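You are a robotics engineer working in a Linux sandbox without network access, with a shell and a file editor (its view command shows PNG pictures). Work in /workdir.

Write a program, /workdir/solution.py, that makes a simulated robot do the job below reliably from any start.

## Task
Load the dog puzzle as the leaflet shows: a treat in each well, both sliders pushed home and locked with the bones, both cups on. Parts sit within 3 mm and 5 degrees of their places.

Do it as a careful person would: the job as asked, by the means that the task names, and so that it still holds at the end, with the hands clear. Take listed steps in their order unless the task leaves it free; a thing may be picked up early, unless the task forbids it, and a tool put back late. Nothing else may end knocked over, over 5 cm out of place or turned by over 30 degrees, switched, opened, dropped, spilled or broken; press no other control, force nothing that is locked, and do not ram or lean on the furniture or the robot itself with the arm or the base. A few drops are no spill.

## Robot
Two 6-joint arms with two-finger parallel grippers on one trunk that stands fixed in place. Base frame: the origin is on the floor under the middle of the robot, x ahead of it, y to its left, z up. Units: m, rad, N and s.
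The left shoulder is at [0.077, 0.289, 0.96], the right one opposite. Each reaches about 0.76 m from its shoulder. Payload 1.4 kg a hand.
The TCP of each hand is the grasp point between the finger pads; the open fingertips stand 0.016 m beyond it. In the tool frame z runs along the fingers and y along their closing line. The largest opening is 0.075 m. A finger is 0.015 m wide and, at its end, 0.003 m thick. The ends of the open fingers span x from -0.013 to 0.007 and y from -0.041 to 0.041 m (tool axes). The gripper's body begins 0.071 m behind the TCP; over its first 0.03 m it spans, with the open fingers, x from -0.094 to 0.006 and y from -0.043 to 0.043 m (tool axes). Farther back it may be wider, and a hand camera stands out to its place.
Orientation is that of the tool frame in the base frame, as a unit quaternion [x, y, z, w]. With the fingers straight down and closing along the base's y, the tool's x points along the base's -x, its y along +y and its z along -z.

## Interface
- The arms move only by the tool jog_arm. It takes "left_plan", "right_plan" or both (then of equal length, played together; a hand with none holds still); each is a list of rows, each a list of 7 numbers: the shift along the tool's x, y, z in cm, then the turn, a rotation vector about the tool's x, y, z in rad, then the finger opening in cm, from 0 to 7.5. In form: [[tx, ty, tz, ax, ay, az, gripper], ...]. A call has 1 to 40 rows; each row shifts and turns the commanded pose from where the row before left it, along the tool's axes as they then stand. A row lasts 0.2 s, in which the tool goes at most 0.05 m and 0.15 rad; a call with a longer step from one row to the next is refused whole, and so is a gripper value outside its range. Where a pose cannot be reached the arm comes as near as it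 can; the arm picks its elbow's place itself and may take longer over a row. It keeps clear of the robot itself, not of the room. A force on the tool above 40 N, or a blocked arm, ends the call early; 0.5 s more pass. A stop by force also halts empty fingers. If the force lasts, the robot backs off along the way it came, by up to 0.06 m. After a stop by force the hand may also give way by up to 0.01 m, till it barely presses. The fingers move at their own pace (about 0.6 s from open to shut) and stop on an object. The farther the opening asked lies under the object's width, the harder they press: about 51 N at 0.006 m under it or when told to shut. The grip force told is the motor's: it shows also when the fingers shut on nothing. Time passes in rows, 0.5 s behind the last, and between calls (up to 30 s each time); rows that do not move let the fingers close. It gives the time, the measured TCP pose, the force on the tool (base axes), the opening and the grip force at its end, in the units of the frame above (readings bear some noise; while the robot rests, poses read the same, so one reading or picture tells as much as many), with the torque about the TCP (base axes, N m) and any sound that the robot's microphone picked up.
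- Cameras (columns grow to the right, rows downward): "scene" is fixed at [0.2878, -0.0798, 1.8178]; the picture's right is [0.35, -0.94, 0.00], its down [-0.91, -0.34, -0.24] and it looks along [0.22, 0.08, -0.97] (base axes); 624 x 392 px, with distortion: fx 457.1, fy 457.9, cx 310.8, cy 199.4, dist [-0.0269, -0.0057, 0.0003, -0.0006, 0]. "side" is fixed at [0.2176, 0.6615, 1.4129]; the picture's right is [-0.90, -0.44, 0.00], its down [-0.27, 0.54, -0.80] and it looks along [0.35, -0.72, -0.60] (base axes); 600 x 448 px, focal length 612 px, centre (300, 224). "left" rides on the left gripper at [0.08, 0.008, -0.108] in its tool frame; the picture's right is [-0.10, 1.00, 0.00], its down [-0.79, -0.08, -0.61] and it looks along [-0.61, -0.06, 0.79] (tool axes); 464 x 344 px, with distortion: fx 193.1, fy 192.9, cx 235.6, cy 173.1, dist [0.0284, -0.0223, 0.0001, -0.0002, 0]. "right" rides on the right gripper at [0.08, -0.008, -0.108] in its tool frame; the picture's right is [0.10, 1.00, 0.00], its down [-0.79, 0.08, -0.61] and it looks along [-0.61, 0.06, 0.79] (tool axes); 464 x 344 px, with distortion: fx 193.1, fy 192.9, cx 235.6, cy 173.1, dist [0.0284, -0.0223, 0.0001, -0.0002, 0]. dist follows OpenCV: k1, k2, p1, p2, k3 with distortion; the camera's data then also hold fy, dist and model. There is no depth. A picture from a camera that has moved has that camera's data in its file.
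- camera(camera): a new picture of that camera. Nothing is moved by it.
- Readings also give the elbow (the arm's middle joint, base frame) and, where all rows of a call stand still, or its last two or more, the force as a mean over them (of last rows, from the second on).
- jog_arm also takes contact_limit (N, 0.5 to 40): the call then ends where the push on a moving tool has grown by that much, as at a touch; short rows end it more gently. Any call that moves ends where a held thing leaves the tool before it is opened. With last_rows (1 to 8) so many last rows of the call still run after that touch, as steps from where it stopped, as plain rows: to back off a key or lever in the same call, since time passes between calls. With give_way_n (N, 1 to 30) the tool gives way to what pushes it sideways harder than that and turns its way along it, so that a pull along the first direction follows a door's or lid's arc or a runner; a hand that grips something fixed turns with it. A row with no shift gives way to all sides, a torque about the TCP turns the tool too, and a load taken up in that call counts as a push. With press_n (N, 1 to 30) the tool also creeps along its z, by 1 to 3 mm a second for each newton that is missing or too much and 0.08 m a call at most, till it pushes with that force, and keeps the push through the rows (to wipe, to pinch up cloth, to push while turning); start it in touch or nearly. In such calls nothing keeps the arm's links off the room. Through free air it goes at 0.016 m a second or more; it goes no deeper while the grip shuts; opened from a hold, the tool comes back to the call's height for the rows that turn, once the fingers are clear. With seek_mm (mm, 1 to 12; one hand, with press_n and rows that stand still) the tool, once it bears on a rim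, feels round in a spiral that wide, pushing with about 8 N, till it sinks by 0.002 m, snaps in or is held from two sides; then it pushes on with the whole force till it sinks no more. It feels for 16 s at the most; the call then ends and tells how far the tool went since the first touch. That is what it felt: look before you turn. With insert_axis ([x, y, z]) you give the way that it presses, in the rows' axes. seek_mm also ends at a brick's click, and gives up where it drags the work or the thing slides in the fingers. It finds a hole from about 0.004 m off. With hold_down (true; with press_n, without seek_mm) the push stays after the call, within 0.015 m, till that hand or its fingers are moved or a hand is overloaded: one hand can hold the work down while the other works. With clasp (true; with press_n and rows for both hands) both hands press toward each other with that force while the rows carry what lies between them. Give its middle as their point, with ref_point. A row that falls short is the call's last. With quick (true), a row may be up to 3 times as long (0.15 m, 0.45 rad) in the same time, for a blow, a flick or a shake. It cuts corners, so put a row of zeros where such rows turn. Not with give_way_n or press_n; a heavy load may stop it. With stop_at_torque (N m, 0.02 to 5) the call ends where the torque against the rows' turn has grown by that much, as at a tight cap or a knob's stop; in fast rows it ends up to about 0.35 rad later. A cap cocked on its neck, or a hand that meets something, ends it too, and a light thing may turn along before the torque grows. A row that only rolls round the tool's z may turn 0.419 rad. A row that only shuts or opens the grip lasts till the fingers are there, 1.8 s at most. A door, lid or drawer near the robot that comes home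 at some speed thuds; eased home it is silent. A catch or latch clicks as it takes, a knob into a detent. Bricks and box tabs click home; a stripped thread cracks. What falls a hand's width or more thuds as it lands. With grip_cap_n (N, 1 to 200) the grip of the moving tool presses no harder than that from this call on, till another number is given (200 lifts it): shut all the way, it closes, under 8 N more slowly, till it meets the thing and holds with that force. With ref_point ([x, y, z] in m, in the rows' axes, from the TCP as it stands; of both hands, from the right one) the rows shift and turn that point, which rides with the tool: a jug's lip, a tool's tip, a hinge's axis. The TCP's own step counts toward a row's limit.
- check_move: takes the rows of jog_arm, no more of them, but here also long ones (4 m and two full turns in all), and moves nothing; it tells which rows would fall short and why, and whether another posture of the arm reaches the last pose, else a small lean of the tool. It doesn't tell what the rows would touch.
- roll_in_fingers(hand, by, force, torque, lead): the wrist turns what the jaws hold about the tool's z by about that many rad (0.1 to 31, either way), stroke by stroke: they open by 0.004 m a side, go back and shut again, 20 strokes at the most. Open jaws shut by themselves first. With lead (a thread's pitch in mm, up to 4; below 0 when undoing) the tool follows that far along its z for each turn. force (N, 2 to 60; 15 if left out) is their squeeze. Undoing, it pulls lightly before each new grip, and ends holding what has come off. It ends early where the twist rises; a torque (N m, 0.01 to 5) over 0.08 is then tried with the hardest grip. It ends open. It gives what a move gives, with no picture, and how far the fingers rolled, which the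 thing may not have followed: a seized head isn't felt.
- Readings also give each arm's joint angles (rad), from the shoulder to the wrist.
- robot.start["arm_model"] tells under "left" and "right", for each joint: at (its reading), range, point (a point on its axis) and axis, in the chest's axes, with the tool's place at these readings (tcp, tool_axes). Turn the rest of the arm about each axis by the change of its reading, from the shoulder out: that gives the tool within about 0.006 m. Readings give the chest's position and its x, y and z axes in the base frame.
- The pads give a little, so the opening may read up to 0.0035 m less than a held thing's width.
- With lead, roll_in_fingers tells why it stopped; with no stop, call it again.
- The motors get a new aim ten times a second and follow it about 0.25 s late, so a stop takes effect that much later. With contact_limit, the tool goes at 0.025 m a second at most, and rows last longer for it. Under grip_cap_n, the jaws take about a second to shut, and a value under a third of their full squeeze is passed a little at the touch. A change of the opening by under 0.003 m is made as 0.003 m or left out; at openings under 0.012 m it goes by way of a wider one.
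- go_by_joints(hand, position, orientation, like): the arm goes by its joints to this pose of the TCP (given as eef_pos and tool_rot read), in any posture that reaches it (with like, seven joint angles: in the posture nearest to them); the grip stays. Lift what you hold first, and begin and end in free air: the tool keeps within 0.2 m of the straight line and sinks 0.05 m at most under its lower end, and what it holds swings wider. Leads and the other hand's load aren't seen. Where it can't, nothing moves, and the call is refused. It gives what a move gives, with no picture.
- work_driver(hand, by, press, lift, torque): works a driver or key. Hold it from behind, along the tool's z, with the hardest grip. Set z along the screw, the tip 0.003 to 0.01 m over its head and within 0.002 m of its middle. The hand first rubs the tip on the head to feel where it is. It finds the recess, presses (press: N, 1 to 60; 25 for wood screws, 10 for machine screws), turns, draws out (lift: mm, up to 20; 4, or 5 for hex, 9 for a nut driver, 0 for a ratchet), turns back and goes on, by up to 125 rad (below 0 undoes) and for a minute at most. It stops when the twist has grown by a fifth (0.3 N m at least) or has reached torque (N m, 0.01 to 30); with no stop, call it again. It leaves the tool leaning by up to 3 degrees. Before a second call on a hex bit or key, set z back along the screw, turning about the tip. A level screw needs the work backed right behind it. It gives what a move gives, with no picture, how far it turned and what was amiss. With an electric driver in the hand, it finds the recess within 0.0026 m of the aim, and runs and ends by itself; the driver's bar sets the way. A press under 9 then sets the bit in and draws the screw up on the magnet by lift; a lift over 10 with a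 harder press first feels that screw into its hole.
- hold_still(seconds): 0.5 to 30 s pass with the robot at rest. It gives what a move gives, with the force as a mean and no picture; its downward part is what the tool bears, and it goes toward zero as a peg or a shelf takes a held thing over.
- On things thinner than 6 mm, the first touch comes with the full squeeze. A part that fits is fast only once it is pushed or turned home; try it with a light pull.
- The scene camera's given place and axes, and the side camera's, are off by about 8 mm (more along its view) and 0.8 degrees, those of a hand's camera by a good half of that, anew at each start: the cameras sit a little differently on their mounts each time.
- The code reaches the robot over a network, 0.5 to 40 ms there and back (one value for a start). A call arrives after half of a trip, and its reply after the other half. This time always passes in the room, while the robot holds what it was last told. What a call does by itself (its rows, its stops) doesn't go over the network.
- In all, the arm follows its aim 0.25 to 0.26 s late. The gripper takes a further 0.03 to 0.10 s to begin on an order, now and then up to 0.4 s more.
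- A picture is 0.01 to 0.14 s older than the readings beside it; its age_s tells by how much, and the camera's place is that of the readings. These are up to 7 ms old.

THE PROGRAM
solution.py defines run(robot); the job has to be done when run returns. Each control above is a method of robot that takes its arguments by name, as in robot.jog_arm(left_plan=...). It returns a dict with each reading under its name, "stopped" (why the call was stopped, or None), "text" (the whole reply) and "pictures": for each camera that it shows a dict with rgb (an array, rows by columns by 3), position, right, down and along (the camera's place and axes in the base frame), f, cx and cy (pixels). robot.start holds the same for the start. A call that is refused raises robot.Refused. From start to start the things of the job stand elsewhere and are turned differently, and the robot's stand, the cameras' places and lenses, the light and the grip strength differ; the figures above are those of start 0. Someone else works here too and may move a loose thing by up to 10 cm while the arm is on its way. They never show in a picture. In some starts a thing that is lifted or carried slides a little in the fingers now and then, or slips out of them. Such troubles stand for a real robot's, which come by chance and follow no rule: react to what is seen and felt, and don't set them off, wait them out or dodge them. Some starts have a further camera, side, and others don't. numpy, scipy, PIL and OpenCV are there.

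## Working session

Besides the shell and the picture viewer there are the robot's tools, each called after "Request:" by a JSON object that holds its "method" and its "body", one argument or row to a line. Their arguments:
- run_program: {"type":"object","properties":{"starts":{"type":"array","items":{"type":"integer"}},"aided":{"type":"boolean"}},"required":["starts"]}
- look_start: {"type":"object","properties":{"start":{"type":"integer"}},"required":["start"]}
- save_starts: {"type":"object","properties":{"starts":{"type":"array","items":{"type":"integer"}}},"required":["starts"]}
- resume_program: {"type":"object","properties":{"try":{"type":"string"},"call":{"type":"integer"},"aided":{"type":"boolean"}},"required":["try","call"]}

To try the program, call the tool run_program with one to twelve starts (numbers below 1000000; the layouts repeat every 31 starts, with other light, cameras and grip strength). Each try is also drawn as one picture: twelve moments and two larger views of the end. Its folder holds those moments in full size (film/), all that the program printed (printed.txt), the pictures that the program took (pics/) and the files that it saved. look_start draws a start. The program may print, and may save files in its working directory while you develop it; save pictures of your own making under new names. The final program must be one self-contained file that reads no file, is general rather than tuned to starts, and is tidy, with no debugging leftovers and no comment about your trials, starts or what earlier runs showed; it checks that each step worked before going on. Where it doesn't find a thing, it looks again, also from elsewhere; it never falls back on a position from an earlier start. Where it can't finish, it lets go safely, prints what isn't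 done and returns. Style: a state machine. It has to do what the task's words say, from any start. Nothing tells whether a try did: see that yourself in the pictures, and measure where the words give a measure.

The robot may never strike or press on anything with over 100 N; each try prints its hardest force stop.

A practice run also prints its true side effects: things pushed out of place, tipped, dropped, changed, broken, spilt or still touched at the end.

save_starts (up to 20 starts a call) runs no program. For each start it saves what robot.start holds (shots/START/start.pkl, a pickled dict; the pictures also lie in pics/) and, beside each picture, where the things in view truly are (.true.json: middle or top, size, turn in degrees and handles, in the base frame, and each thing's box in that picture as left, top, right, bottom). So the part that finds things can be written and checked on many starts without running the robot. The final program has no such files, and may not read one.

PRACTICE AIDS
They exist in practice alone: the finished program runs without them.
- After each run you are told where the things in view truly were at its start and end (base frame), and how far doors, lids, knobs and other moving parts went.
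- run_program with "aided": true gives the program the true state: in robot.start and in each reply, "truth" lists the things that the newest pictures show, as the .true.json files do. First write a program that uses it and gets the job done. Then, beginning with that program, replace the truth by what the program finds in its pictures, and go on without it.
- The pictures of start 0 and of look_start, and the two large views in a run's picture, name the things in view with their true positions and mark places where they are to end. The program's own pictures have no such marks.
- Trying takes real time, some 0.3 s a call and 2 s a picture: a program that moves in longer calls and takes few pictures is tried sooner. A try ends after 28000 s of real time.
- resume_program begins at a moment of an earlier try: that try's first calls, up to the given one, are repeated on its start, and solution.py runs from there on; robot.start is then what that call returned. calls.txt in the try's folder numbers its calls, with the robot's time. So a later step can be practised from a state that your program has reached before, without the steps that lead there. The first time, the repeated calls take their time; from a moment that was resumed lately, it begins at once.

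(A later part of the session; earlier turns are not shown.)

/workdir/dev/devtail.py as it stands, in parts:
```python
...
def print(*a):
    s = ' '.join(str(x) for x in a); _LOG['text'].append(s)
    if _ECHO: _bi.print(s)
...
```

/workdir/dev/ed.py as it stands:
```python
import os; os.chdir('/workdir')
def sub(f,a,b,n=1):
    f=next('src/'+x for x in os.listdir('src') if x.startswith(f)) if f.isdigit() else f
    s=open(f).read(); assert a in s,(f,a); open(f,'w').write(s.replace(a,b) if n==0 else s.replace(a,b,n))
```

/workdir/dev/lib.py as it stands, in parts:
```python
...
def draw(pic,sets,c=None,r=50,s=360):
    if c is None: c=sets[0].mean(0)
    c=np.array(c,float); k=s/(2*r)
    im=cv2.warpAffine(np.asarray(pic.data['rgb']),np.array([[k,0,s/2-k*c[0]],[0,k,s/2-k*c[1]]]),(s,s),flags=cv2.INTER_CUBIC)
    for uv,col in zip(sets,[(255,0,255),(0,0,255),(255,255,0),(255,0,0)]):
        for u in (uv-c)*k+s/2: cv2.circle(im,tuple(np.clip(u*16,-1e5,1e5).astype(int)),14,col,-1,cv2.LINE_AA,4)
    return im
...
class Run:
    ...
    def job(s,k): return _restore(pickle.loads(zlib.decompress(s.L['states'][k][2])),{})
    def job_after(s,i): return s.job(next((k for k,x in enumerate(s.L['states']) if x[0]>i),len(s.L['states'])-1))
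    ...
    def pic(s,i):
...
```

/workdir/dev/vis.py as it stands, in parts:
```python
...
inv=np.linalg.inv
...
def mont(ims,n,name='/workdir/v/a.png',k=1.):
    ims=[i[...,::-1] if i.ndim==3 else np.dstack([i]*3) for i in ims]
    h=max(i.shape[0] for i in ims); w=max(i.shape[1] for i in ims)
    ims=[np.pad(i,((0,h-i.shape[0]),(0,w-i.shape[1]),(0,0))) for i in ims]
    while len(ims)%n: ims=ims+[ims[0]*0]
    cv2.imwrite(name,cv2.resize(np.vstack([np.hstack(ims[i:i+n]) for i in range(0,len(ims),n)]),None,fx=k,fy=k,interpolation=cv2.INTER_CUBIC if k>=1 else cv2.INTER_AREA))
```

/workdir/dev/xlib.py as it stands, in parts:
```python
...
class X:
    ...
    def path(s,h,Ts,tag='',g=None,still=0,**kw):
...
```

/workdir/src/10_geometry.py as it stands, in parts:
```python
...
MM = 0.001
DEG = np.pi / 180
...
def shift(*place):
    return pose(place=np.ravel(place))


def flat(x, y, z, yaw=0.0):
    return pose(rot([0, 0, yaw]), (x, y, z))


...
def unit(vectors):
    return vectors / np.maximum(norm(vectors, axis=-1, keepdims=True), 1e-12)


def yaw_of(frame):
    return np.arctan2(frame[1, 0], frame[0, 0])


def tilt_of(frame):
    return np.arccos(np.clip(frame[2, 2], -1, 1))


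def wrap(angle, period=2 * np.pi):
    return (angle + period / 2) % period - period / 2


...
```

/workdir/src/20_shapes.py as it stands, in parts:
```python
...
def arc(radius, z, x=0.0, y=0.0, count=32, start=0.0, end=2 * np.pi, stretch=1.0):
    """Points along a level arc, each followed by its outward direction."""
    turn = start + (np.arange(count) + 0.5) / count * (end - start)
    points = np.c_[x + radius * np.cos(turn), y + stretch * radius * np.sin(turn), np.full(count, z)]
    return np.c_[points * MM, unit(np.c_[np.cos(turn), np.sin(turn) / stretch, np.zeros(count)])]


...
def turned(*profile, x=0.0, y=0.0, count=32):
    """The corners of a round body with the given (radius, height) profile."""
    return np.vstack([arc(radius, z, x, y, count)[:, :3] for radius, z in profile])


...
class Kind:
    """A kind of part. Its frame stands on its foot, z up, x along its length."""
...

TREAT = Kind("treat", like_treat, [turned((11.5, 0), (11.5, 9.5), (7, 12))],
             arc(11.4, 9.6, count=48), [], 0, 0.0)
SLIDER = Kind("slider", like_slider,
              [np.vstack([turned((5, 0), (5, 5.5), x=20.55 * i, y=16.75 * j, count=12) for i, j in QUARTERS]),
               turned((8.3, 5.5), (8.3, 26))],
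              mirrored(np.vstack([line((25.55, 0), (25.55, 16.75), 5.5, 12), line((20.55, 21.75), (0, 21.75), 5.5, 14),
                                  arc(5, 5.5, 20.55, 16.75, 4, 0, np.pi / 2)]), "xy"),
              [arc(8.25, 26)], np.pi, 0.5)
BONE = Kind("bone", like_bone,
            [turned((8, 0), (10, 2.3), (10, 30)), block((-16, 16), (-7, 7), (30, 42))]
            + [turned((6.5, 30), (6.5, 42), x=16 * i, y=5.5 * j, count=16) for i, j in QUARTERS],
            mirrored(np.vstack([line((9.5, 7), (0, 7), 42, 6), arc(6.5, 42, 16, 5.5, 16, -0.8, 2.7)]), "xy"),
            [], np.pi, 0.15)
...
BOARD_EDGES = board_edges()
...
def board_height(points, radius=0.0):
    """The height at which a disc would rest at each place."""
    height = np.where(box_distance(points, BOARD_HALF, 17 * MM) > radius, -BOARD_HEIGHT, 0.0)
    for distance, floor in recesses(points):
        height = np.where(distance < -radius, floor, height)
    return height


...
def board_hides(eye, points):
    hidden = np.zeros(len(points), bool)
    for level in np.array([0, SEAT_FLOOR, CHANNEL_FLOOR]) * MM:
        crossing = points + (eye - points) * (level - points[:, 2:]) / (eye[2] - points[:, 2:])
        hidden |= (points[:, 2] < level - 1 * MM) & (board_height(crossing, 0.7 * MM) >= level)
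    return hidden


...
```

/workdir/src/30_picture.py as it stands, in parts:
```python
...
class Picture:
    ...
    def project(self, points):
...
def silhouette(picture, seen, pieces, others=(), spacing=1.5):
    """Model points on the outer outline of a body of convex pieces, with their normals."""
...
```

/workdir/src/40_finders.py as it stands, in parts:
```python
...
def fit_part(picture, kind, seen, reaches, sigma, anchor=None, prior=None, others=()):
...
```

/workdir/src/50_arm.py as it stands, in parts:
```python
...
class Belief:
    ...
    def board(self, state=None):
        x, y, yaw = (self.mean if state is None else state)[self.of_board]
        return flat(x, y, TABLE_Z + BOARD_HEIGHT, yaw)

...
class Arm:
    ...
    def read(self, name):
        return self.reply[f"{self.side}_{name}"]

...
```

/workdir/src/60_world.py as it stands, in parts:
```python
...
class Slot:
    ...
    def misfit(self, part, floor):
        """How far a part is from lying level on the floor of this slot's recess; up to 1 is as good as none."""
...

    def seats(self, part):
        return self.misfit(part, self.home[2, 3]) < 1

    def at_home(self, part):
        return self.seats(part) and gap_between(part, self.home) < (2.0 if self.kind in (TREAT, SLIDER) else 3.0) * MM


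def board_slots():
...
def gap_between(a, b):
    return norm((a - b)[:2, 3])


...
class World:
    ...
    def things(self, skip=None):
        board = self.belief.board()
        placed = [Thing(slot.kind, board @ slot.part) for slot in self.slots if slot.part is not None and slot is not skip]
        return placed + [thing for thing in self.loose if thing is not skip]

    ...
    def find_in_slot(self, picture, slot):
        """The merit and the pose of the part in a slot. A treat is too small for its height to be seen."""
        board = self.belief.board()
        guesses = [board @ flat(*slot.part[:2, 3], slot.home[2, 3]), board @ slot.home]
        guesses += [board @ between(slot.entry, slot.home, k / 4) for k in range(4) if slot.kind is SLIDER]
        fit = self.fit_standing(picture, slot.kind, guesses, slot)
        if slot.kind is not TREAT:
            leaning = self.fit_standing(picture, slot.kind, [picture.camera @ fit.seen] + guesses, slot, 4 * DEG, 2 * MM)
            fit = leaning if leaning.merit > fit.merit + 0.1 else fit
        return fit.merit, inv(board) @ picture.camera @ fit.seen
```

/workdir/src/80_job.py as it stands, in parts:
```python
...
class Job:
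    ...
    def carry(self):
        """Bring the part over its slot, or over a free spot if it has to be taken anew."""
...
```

View /workdir/v/a.png

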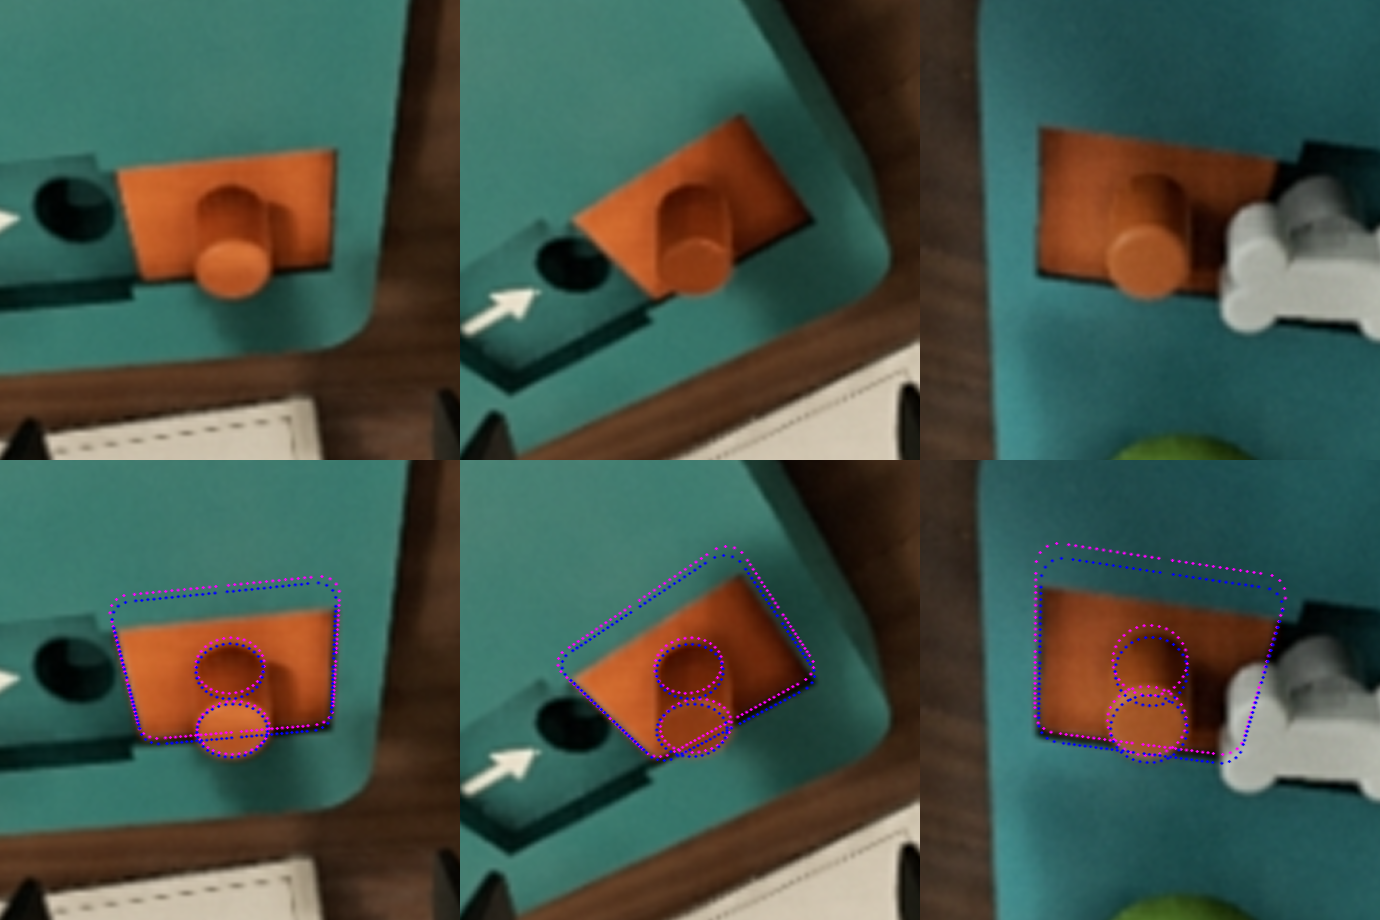

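```bash
cd /workdir/dev && cat > t_slot.py <<'E'
# t_slot.py kind runs... : find_in_slot offline on logged inspections, against truth
from lib import *
kind=sys.argv[1]; out=[]
for d in sorted(sum([glob.glob(f'/workdir/runs/{a}*') for a in sys.argv[2:]],[])):
    if not os.path.exists(d+'/log.pkl'): continue
    R=Run(os.path.basename(d)); S=R.L['states']
    for k,(c0,name,_) in enumerate(S[:-1]):
        if name!='inspect': continue
        j=R.job(k); sl=j.slot
        if sl.kind.name!=kind: continue
        for i in R.idx:
            if not c0<=i<S[k+1][0]: continue
            Fb=[f for f in R.fits if f[0]==i and f[1]=='board']
            T=R.calls[i][2].get('truth') or []
            b=next((t for t in T if 'board' in t['name']),None)
            if not Fb or not b: continue
            p=R.pic(i); sb=max(Fb,key=lambda f:f[4])[3].astype(float); B=j.belief.board()
            p.camera=B@inv(sb); p.board=B
            m,part=j.world.find_in_slot(p,sl)
            Bt=flat(*b['centre'][:2],.774,b['yaw']*DEG)
            if abs(wrap(yaw_of(Bt)-yaw_of(B)))>2: Bt=Bt@flat(0,0,0,np.pi)
            C=[t for t in T if kind in t['name']]
            if not C: continue
            t=min(C,key=lambda t:norm(carry(inv(Bt),t['centre'])-part[:3,3])); tl=carry(inv(Bt),t['centre'])
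            e=[*(part[:2,3]-tl[:2])/MM,(part[2,3]+.774-t['foot_top_z'][0])/MM,tilt_of(part)/DEG-t['tilt'],wrap(yaw_of(part)-t['yaw']*DEG+yaw_of(Bt),np.pi)/DEG if sl.kind.period else 0]
            out.append(e)
            if not sl.seats(part) or max(map(abs,e[:2]))>1.8 or m<.45 or abs(e[4])>2.2: print(os.path.basename(d),k,i,'m%.2f'%m,np.round(e,1),sl.seats(part),'truth',((tl-sl.home[:3,3])[:2]/MM).round(1),t['tilt'],'yaw %.0f'%(wrap(t['yaw']*DEG-yaw_of(Bt),np.pi)/DEG))
out=np.array(out); print(len(out),'mean',out.mean(0),'sd',out.std(0),'max',abs(out).max(0))
E
python3 - <<'E'
from ed import *
sub('20','''    hidden = np.zeros(len(points), bool)
    for level''','''    hidden = points[:, 2] < board_height(points, -1.5 * MM) - 1.5 * MM
    for level''')
E
time python3 t_slot.py slider 011 013
```

```text
011_start1 155 457 m0.80 [ 1.2  2.   0.5  4.9 -1.1] False truth [-0.7 -0.3] 0 yaw 0
013_start14 74 211 m0.69 [-0.8 -1.2  0.9  2.8  2.5] True truth [-0.2  1. ] 0 yaw 0
013_start15 83 262 m0.75 [-3.4 -1.4 -1.8  5.7  3.8] False truth [-0.  0.] 0 yaw 0
013_start15 87 283 m0.73 [-0.5  2.4 -0.9  4.2 -1.9] True truth [-0.  0.] 0 yaw 0
013_start15 141 446 m0.63 [ 0.2 -0.3 -0.   0.  -2.7] True truth [-0.  0.] 0 yaw 0
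013_start5 145 430 m0.81 [-0.4  0.1  0.9  3.8  4. ] False truth [0.2 1. ] 0 yaw 0
013_start6 79 227 m0.75 [ 0.4  2.1 -0.   0.  -1. ] True truth [-0.5 -0.7] 0 yaw 0
013_start6 167 486 m0.50 [-0.3  2.3  0.   0.  -3. ] True truth [-0.5 -0.7] 0 yaw 0
013_start6 169 498 m0.46 [-0.3  2.3  0.   0.  -2.2] True truth [-0.5 -0.7] 0 yaw 0
013_start7 77 209 m0.94 [ 2.5  0.7 -0.3  5.6  0.1] False truth [ 0.2 -0. ] 0 yaw 0
013_start7 154 410 m0.65 [ 0.5 -0.3 -0.8  4.3 -3.9] False truth [ 0.2 -0. ] 0 yaw 0
013_start9 79 258 m0.86 [ 1.  -3.3  2.1  0.3  0.3] False truth [-0.4 -0.5] 0 yaw 0
013_start9 160 482 m0.76 [-0.5  0.8  0.   0.   2.8] True truth [-0.1 -1. ] 0 yaw 0
013_start9 162 484 m0.71 [ 0.8  1.6 -1.   4.2  3.7] False truth [-0.4 -0.5] 0 yaw 0
74 mean [0.09 0.01 0.27 1.27 0.06] sd [0.77 1.03 0.85 1.71 1.34] max [3.35 3.32 2.18 5.67 3.96]
real	0m9.504s
user	0m9.547s
sys	0m0.128s
```

```bash
cd /workdir/dev && python3 - <<'E'
from ed import *
sub('60','''    def seats(self, part):
        return self.misfit(part, self.home[2, 3]) < 1
''','''    def seats(self, part):
        """Little shows of a slider in its channel, but there it can only lie level, and under the lips it is caught."""
        x, y, z = np.abs(part - self.entry)[:3, 3]
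        if self.kind is SLIDER and x > 20 * MM and max(y, z) < 5 * MM:
            return True
        return self.misfit(part, self.home[2, 3]) < (1.7 if self.kind is SLIDER else 1)
''')
sub('60','''        return self.seats(part) and gap_between(part, self.home) < (2.0 if self.kind in (TREAT, SLIDER) else 3.0) * MM
''','''        if self.kind is SLIDER:
            return self.seats(part) and abs(part[0, 3]) > abs(self.home[0, 3]) - 1.5 * MM
        return self.seats(part) and gap_between(part, self.home) < (2.0 if self.kind is TREAT else 3.0) * MM
''')
sub('60','''            fit = leaning if leaning.merit > fit.merit + 0.1 else fit
        return fit.merit, inv(board) @ picture.camera @ fit.seen''','''            if leaning.merit > fit.merit + (0.35 if slot.seats(to_board @ leaning.seen) else 0.1):
                fit = leaning
        return fit.merit, to_board @ fit.seen''')
sub('60','''        board = self.belief.board()
        guesses = [board @ flat(*slot.part''','''        board = self.belief.board()
        to_board = inv(board) @ picture.camera
        guesses = [board @ flat(*slot.part''')
E
for k in slider bone cup treat; do python3 t_slot.py $k 011 013; done
```

```text
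013_start15 141 446 m0.63 [ 0.2 -0.3 -0.   0.  -2.7] True truth [-0.  0.] 0 yaw 0
013_start5 145 430 m0.65 [-0.2 -1.   0.   0.   3.1] True truth [0.2 1. ] 0 yaw 0
013_start6 79 227 m0.75 [ 0.4  2.1 -0.   0.  -1. ] True truth [-0.5 -0.7] 0 yaw 0
013_start6 167 486 m0.50 [-0.3  2.3  0.   0.  -3. ] True truth [-0.5 -0.7] 0 yaw 0
013_start6 169 496 m0.56 [-0.   2.   0.   0.  -1.7] True truth [-0.5 -0.7] 0 yaw 0
013_start6 169 498 m0.46 [-0.3  2.3  0.   0.  -2.2] True truth [-0.5 -0.7] 0 yaw 0
013_start7 154 410 m0.45 [-0.1  1.6 -0.   0.  -0.9] True truth [ 0.2 -0. ] 0 yaw 0
013_start9 160 482 m0.76 [-0.5  0.8  0.   0.   2.8] True truth [-0.1 -1. ] 0 yaw 0
74 mean [ 0.1  -0.07 -0.    0.01 -0.05] sd [0.53 0.97 0.01 0.01 1.  ] max [1.19 2.31 0.03 0.03 3.12]
013_start3 165 470 m0.79 [-0.5 -0.7 -0.   0.  -0.3] False truth [-0.1 -0. ] 0 yaw 9
013_start3 165 472 m0.80 [-1.  -0.5 -0.   0.  -0.6] False truth [-0.1 -0. ] 0 yaw 9
38 mean [ 0.   -0.32 -0.01  0.01 -0.14] sd [0.68 0.69 0.01 0.   0.32] max [1.47 1.51 0.03 0.02 0.79]
013_start3 144 417 m0.79 [-0.6 -2.   2.8 -0.2  0. ] False truth [1.4 1.1] 6 yaw -20
013_start3 144 419 m0.74 [-0.5 -2.1  3.1 -0.9  0. ] False truth [1.4 1.1] 6 yaw -20
36 mean [-0.22 -0.11 -0.04 -0.02  0.  ] sd [0.53 0.68 0.72 0.16 0.  ] max [1.34 2.09 3.08 0.91 0.  ]
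013_start14 54 150 m0.86 [ 0.6  2.1 -0.   0.   0. ] True truth [-2. -4.] 0 yaw -44
013_start14 56 159 m0.73 [0.  2.6 0.  0.  0. ] True truth [-1. -3.] 0 yaw -44
013_start15 61 188 m0.65 [-1.4  1.9 -0.   0.   0. ] True truth [ 1.  -2.2] 0 yaw -60
013_start7 66 174 m0.67 [-0.9  2.1 -0.   0.   0. ] True truth [ 1. -2.] 0 yaw 51
71 mean [-0.05  0.28 -0.01  0.    0.  ] sd [0.54 0.75 0.   0.   0.  ] max [1.57 2.58 0.02 0.01 0.  ]
```

```bash
cd /workdir/dev && cat > z4.py <<'E'
from lib import *
ims=[]
def one(run,i):
    R=Run(run); p=R.pic(i)
    F=[f for f in R.fits if f[0]==i and f[1]=='treat']; f=max(F,key=lambda f:f[7])
    sb=max([f for f in R.fits if f[0]==i and f[1]=='board'],key=lambda f:f[4])[3].astype(float)
    loc=inv(sb)@f[3]; print(run,i,loc[:3,3]*1000,'eye',inv(sb)[:3,3]*1000,[(t['centre'],t['foot_top_z']) for t in R.calls[i][2]['truth'] if 'treat' in t['name'] and t['centre'][2]>.75][:4])
    pts=np.vstack([TREAT.rims[:,:3]])
    c=p.project(carry(f[3],np.array([0,0,.008])))
    E=BOARD_EDGES[:,:3]; E=E[norm(E[:,:2]-loc[:2,3],axis=1)<.03]
    ims.append(draw(p,[],c,30,340)); ims.append(draw(p,[p.project(carry(f[3],pts)),p.project(carry(sb,E))],c,30,340))
one('013_start14',150); one('013_start14',159); one('013_start15',188); one('013_start7',174)
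mont(ims[0::2]+ims[1::2],4)
E
python3 z4.py
```

```text
013_start14 150 [110.82  44.42 -25.29] eye [ 41.58 -64.83 101.2 ] [([0.582, 0.025, 0.755], [0.749, 0.761]), ([0.585, 0.247, 0.755], [0.749, 0.761]), ([0.491, 0.224, 0.766], [0.76, 0.772]), ([0.49, 0.046, 0.766], [0.76, 0.772])]
013_start14 159 [111.03  45.79 -25.16] eye [ 82.46 -84.47 101.56] [([0.583, 0.024, 0.755], [0.749, 0.761]), ([0.585, 0.247, 0.755], [0.749, 0.761]), ([0.491, 0.224, 0.766], [0.76, 0.772]), ([0.49, 0.046, 0.766], [0.76, 0.772])]
013_start15 188 [-112.46   45.78  -25.  ] eye [-35.76 -45.54 110.18] [([0.377, 0.122, 0.766], [0.76, 0.772]), ([0.551, 0.141, 0.766], [0.76, 0.772]), ([0.585, 0.051, 0.755], [0.749, 0.761]), ([0.363, 0.025, 0.755], [0.749, 0.761])]
013_start7 174 [112.22  45.97 -25.22] eye [113.5   27.52 160.65] [([0.369, 0.239, 0.755], [0.749, 0.761]), ([0.567, 0.143, 0.766], [0.76, 0.772]), ([0.594, 0.235, 0.755], [0.749, 0.761]), ([0.391, 0.144, 0.766], [0.76, 0.772])]
```

View /workdir/v/a.png

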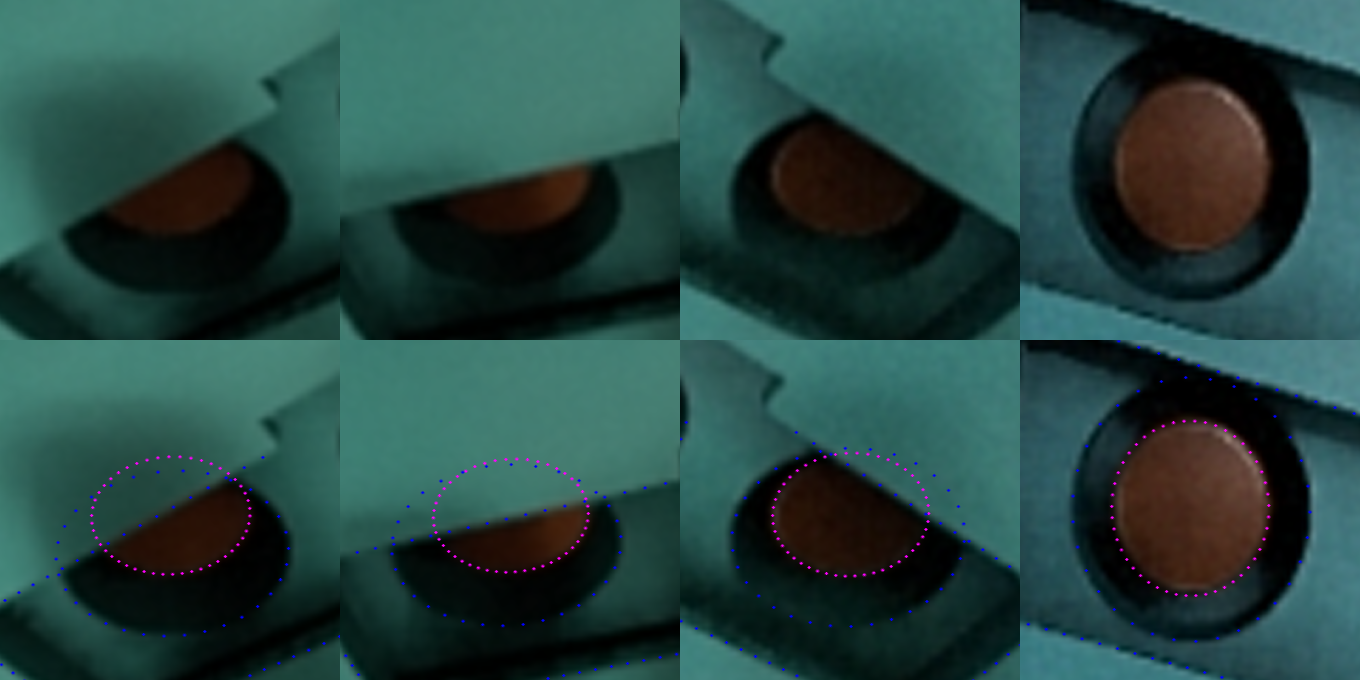

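```bash
cd /workdir/dev && sed -e 's/            out.append(e)/            eye=inv(sb)[:3,3]-part[:3,3]; out.append(e+list(-eye[:2]\/eye[2]))/' -e 's/if not sl.seats(part) or max.*: print/if 0: print/' t_slot.py > z5.py && cat >> z5.py <<'E'
A=np.r_[out[:,5],out[:,6]]; b=np.r_[out[:,0],out[:,1]]
k=A@b/(A@A); print('slope',k,'+-',np.std(b-k*A)/norm(A),'resid',np.std(b-k*A)); print(np.sort(np.degrees(np.arctan(norm(out[:,5:7],axis=1)))).round())
E
for k in treat cup bone slider; do python3 z5.py $k 011 013 | grep -v mean | head -1; done;  python3 z5.py treat 011 013 | tail -3; cat c1.py | head -40
```

```text
slope 2.3614853727273926 +- 0.26632896416759017 resid 0.5475423983281127
slope 0.027906329694617715 +- 0.17923559428327276 resid 0.612809356822961
slope -1.2663875246112055 +- 0.13731855550356484 resid 0.49434831487053277
slope -0.5703915956335401 +- 0.12599615983217385 resid 0.7266837828830225
slope 2.3614853727273926 +- 0.26632896416759017 resid 0.5475423983281127
[ 4.  4.  4.  4.  4.  4.  4.  5.  5.  5.  5.  5.  5.  5.  5.  5.  5.  5.  5.  5.  5.  5.  6.  6.  6.  6.  6.  6.  6.  6.  6.  6.  6.  6.  6.  6.  6.  6.  6.  6.  6.  6.  7.  7.  7.  7.  7.  7.  7.
  7.  7.  7.  7.  7.  8.  8. 10. 11. 11. 11. 11. 12. 12. 12. 17. 18. 18. 18. 41. 46. 46.]
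from lib import *
from scipy.spatial import cKDTree
S=pickle.load(open('set.pkl','rb'))
def slider(L,W,rc,t,kr,kr2,H):
    a,b=L-rc,W-rc
    return Kind("slider", like_slider,[np.vstack([turned((rc, 0), (rc, t), x=a * i, y=b * j, count=24) for i, j in QUARTERS]),turned((kr, t), (kr2, H),count=48)],
      mirrored(np.vstack([line((L, 0), (L, b), t, 12), line((a, W), (0, W), t, 14),arc(rc, t, a, b, 4, 0, np.pi / 2)]), "xy"),[arc(kr2, H)], False, np.pi, 0.5)
def bone(pr,h0,H,w,lx,ly,lr,z0):
    return Kind("bone", like_bone,[turned((pr, z0), (pr, h0),count=48), block((-lx, lx), (-w, w), (h0, H))]+ [turned((lr, h0), (lr, H), x=lx * i, y=ly * j, count=32) for i, j in QUARTERS],
      mirrored(np.vstack([line((9.5, w), (0, w), H, 6), arc(lr, H, lx, ly, 16, -0.8, 2.7)]), "xy"),[], True, np.pi, 0.15)
def cup(r0,r1,h1,kr,h2,kr2,H,z0,rm,hm):
    return Kind("cup", like_cup, [turned((r0, z0),(rm,hm), (r1, h1), (kr, h2), count=64), turned((kr, h2), (kr2, H),count=48)],arc(r1, h1, count=64), [arc(kr2, H)], True, 0, 0.7)
def treat(r0,r1,H,z0,h): return Kind("treat", like_treat, [turned((r0-1.5,0),(r0, z0),(r0,h), (r1, H),count=48)],arc(r1, H, count=48), [], True, 0, 0.0)
M=dict(slider=(slider,[25.5,21.9,4.5,4.5,8.4,8.4,26]),bone=(bone,[9.6,30,42,7.1,15.8,5.3,6.5,0]),cup=(cup,[26.1,23.5,24.2,9,31,9.2,45,1.5,26,13]),treat=(treat,[11.5,10.8,11.7,2,10]))
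def outline(p,kind,seen,others):
    eye = inv(seen)[:3, 3]; points, away = kind.rims[:, :3], kind.rims[:, 3:]
    keep = p.shows(carry(seen, points), others) & (eye[2] > points[:, 2])
    for planes in kind.planes: keep &= ~hides(planes, eye, points + 0.6 * MM * (away + UP))
    if kind.use_silhouette: keep &= (unit(eye - points) * away).sum(1) > 0.15
    points, away = points[keep], away[keep]
    if len(points)==0: return np.zeros((0,2)),np.zeros((0,2)),np.zeros(0)
    n = outward(p, seen, points, np.cross(away, UP), away); c=np.full(len(points),0. if kind.use_silhouette else .3)
    if kind.use_silhouette:
        m,mn=silhouette(p,seen,kind.pieces,others,.7); points,n,c=np.vstack([points,m]),np.vstack([n,mn]),np.r_[c,np.full(len(m),.6)]
    return p.project(carry(seen,points)),n,c
name=sys.argv[1]; make,g=M[name]; g=np.array(g,float); g0=g.copy(); obs=[]
for d in S[::-1]:
    ths=[t for t in d['things'] if t['kind']==name and t['tilt']==0 and round(t['foot_top_z'][0],3) in (.74,.744,.764,.749,.768,.76)]
    p=None
    for t in ths:
        seen=inv(d['camera'])@tpose(t)
        if norm(seen[:3,3])>.24 or seen[2,3]<.05 or norm(seen[:2,3])>(1.1 if name=="treat" else .6)*seen[2,3]: continue
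        if name!='cup' and name!='bone' and t['foot_top_z'][0]>.745 and not(name=='slider' and abs(carry(inv(d['board']),tpose(t)[:3,3])[0])<.07): continue
        if name=='bone' and t['foot_top_z'][0]>.745: continue
        p=p or setpic(d); others=[pl for u in d['things'] if u is not t for pl in bodies(KN[u['kind']],inv(d['camera'])@tpose(u))]
        f=fit_part(p,make(*g),seen,(4,3,2),[1e-4,1e-4,.05 if KN[name].period else 1e-4,.003,.003,1e-5],others=others)
        if f.share>.55 and f.agree>40: obs.append([p,f.seen,others,seen,d['i']])
obs=[o for o in obs if len(outline(o[0],make(*g),o[1],o[2])[0])>20][:40]; print(len(obs),'views')
for it in range(5):
    Hs=np.eye(len(g))*1.; bs=-(g-g0)*1.; K=make(*g); Ks=[make(*(g+.1*e)) for e in np.eye(len(g))]; rr=[]; back=[]
```

```bash
cd /workdir/dev && cat > z6.py <<'E'
from lib import *
sz=set()
for i in range(31):
    import json
    for t in json.load(open(glob.glob(f'/workdir/shots/{i}/pics/*scene*.true.json')[0])) if glob.glob(f'/workdir/shots/{i}/pics/*scene*.true.json') else []:
        if isinstance(t,dict) and any(k in t['name'] for k in('treat','slider','bone','puzzle cup')): sz.add((t['name'],tuple(t['size'])))
print(sz)
C=[]
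for run in ('013_start3','013_start5','013_start9','013_start15'):
    R=Run(run); c=[]
    for f in R.fits:
        if f[1]=='treat' and f[7]>.5 and f[3][2,3]<.15:
            e=inv(f[3])[:3,3]; c.append((np.degrees(np.arccos(unit(e)[2])),f))
    c.sort(key=lambda x:-x[0])
    for s,f in (c[0],c[len(c)//3]):
        p=R.pic(f[0]); cc=p.project(carry(f[3],np.array([0,0,.006]))); print(run,f[0],s,f[7])
        C.append((draw(p,[],cc,26,170*2),draw(p,[p.project(carry(f[3],np.vstack([TREAT.rims[:,:3],arc(11.5,0)[:,:3]])))],cc,26,340)))
mont([c[0] for c in C[:4]]+[c[1] for c in C[:4]]+[c[0] for c in C[4:]],4)
E
python3 z6.py
```

```text
set()
013_start3 32 52.50137 0.597418269940785
013_start3 143 46.17678 0.5310190548730451
013_start5 108 54.291466 0.5337677772702841
013_start5 151 45.55488 0.8464857784184543
013_start9 63 55.03404 0.5536649256576727
013_start9 38 41.435097 0.7218436216408352
013_start15 168 62.330055 0.6450507327914238
013_start15 171 60.624798 0.6236974115831306
```

View /workdir/v/a.png

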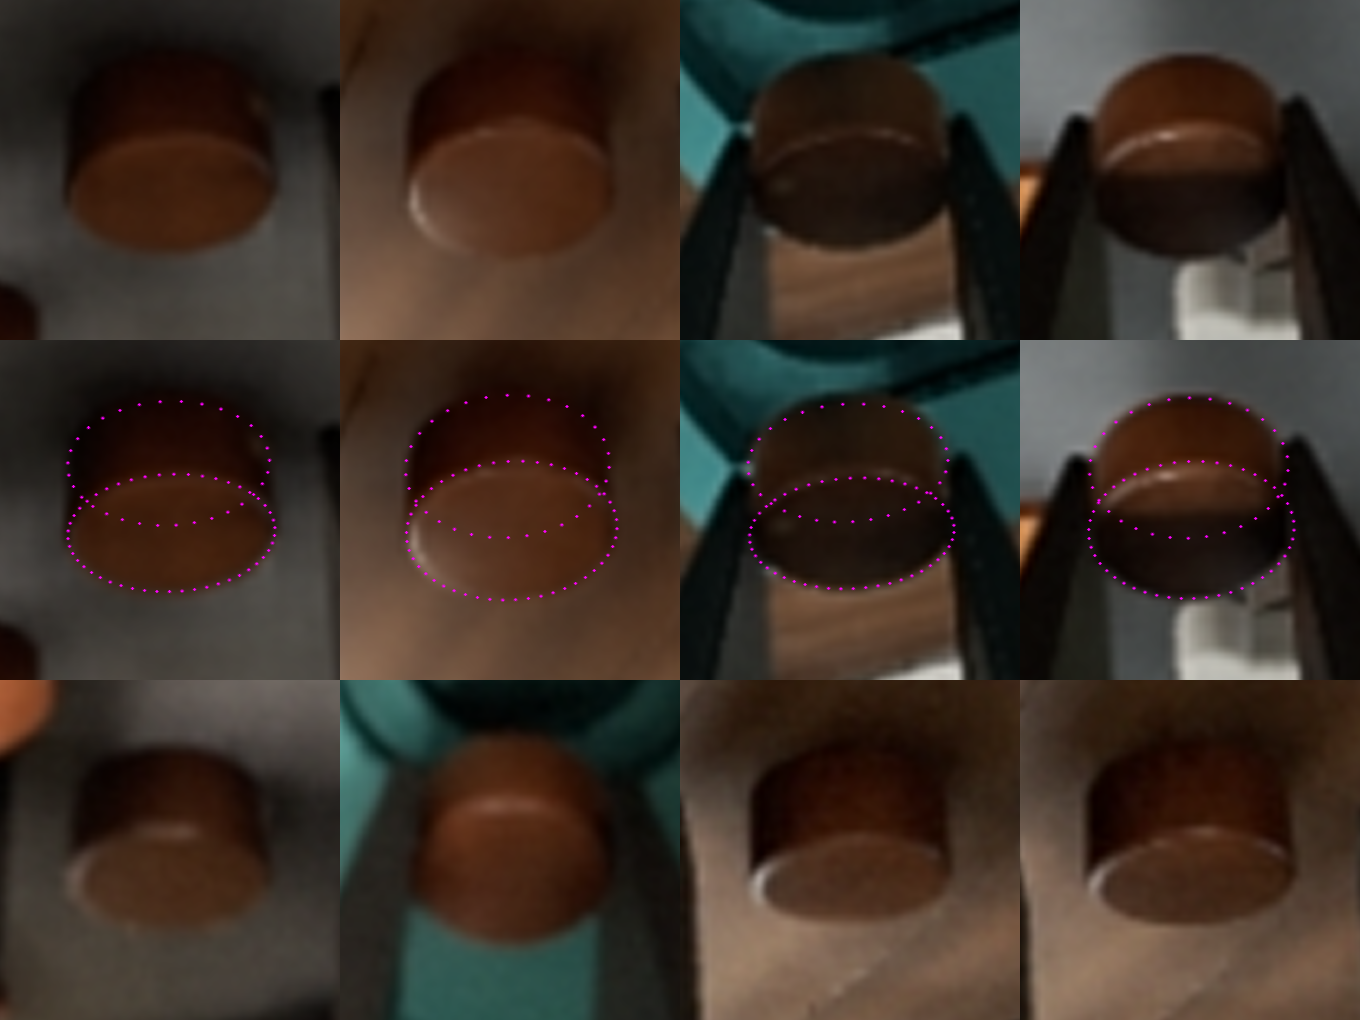

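```bash
cd /workdir/dev && cat > z7.py <<'E'
from lib import *
obs=[]
for run in ('013_start3','013_start5','013_start9','013_start15','013_start14','013_start0','011_start4','013_start6'):
    R=Run(run); seen=set(); c=[]
    for f in R.fits:
        if f[1]=='treat' and f[7]>.45 and f[3][2,3]<.17 and f[0] not in seen: seen.add(f[0]); c.append(f)
    for f in c[::2]:
        p=R.pic(f[0]); p.board=R.job_after(f[0]).belief.board(); obs.append((p,f[3].astype(float)))
print(len(obs))
def T(r,fil,fr,fz): return Kind("treat", like_treat, [turned((r-fil,0),(r,fil),(r,12-fil),(r-fil,12))],arc(fr, fz, count=48), [], 0, 0.0)
for name,K in [('old',TREAT)]+[(a,T(*a)) for a in [(11.25,1.3,10.8,11.5),(11.25,1.3,10.3,11.9),(11.5,1.3,10.8,11.5),(11,1.3,10.5,11.5),(11.25,2,10.5,11.4),(11.25,.7,10.8,11.7),(11.5,2,10.7,11.4),(11,2,10.3,11.4)]]:
    F=[fit_part(p,K,s,(5,3,2,2),[.002,.002,1e-4,.008,.008,1e-4]) for p,s in obs]
    print(name,'merit %.3f share %.3f clar %.3f'%tuple(np.mean([(f.merit,f.share,f.clarity) for f in F],0)))
E
python3 z7.py
```

```text
122
old merit 0.645 share 0.845 clar 0.759
(11.25, 1.3, 10.8, 11.5) merit 0.573 share 0.793 clar 0.716
(11.25, 1.3, 10.3, 11.9) merit 0.511 share 0.757 clar 0.668
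(11.5, 1.3, 10.8, 11.5) merit 0.556 share 0.782 clar 0.706
(11, 1.3, 10.5, 11.5) merit 0.522 share 0.740 clar 0.700
(11.25, 2, 10.5, 11.4) merit 0.477 share 0.692 clar 0.681
(11.25, 0.7, 10.8, 11.7) merit 0.553 share 0.771 clar 0.708
(11.5, 2, 10.7, 11.4) merit 0.514 share 0.728 clar 0.700
(11, 2, 10.3, 11.4) merit 0.426 share 0.650 clar 0.648
```

```bash
cd /workdir/dev && python3 - <<'E'
s=open('z7.py').read()
s=s[:s.index('def T(')]+'''
def T(r,c,fil,fr,fz): return Kind("treat", like_treat, [turned((r-c,0),(r,c),(r,12-fil),(r-fil,12))],arc(fr, fz, count=48), [], 0, 0.0)
def ev(a):
    K=T(*a); F=[fit_part(p,K,s@shift(*(-inv(s)[:2,3]/inv(s)[2,3]*-.002),0),(5,3,2,2),[.002,.002,1e-4,.008,.008,1e-4]) for p,s in obs]
    return np.mean([f.merit for f in F])
a=np.array([11.4,2,.6,11.2,11.8]); best=ev(a); print(a,best)
for it in range(2):
  for k,st in enumerate([.2,.7,.4,.25,.4]):
    for sg in (1,-1):
        while True:
            b=a.copy(); b[k]+=sg*st
            if b[2]<.05 or b[1]<.05: break
            v=ev(b)
            if v<=best: break
            a,best=b,v; print(a,round(best,3))
'''
open('z7.py','w').write(s)
E
time python3 z7.py
```

```text
122
[11.4  2.   0.6 11.2 11.8] 0.6190070824624441
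[11.2  2.   0.6 11.2 11.8] 0.63
[11.2  2.   0.2 11.2 11.8] 0.644
[11.2  2.   0.2 11.2 11.4] 0.648
real	0m34.234s
user	0m34.166s
sys	0m0.244s
```

```bash
cd /workdir/dev && python3 - <<'E'
from ed import *
sub('20','''[turned((11.5, 0), (11.5, 9.5), (7, 12))],
             arc(11.4, 9.6, count=48)''','''[turned((9.3, 0), (11.3, 2), (11.3, 11.8))],
             arc(11.2, 11.6, count=48)''')
E
python3 z5.py treat 011 013 | head -2; cat > z8.py <<'E'
from lib import *
C=[]
for run in ('013_start3','013_start5','013_start9','013_start15'):
    R=Run(run); c=[]
    for f in R.fits:
        if f[1]=='bone' and f[7]>.45 and f[3][2,3]<.16:
            e=inv(f[3])[:3,3]-(0,0,.03); c.append((np.degrees(np.arccos(unit(e)[2])),f))
    c.sort(key=lambda x:-x[0])
    for s,f in (c[0],c[len(c)*3//4]):
        p=R.pic(f[0]); cc=p.project(carry(f[3],np.array([0,0,.026]))); print(run,f[0],s,f[7])
        C.append((draw(p,[],cc,50,340),draw(p,[p.project(carry(f[3],np.vstack([BONE.rims[:,:3],silhouette(p,f[3].astype(float),BONE.pieces)[0][::2]])))],cc,50,340)))
R=Run('013_start0'); X=[]
for i,c in ((326,(186,74)),(330,(238,118))): X.append(draw(R.pic(i),[],c,38,340))
mont([c[0] for c in C[:4]]+[c[1] for c in C[:4]]+[c[0] for c in C[4:6]]+X,4)
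E
python3 z8.py
```

```text
71 mean [-0.09  0.12 -0.01  0.    0.    0.02  0.06] sd [0.51 0.55 0.   0.   0.   0.11 0.2 ] max [1.36 1.81 0.02 0.01 0.   0.56 1.01]
slope -0.056425407993420454 +- 0.26836061932954774 resid 0.5422450715063359
013_start3 485 45.369463596671906 0.7373262569308281
013_start3 481 45.2034472282448 0.6719694541672528Traceback (most recent call last):
  File "/workdir/dev/z8.py", line 9, in <module>
    for s,f in (c[0],c[len(c)*3//4]):
                ~^^^
IndexError: list index out of range
```

View /workdir/v/a.png

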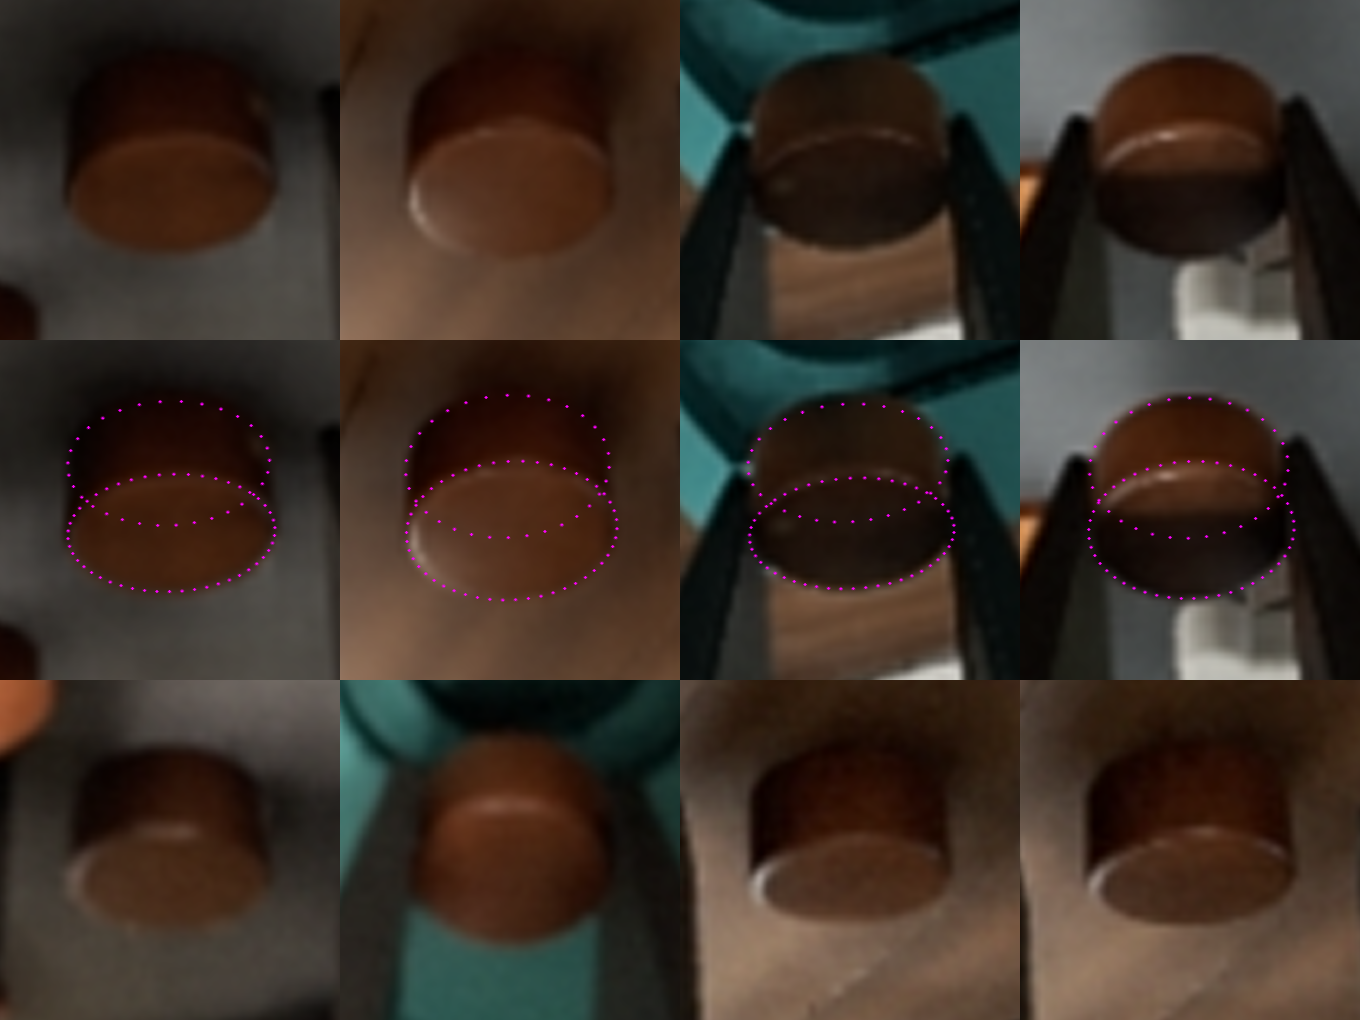

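```bash
cd /workdir/dev && sed -i 's/f\[3\]\[2,3\]<.16/f[3][2,3]<.19/' z8.py && python3 z8.py
```

```text
013_start3 318 54.589813671938956 0.7132524470208397
013_start3 336 39.11059022488364 0.638029207201565
013_start5 325 45.94808056480312 0.47137116375616045
013_start5 269 40.659429162302494 0.46484199063531284
013_start9 314 61.735698199913756 0.46526802622753644
013_start9 488 41.04136959640823 0.8245675844805581
013_start15 327 60.36860223082008 0.47714941123480437
013_start15 301 39.99119312227052 0.6024123543784732
```

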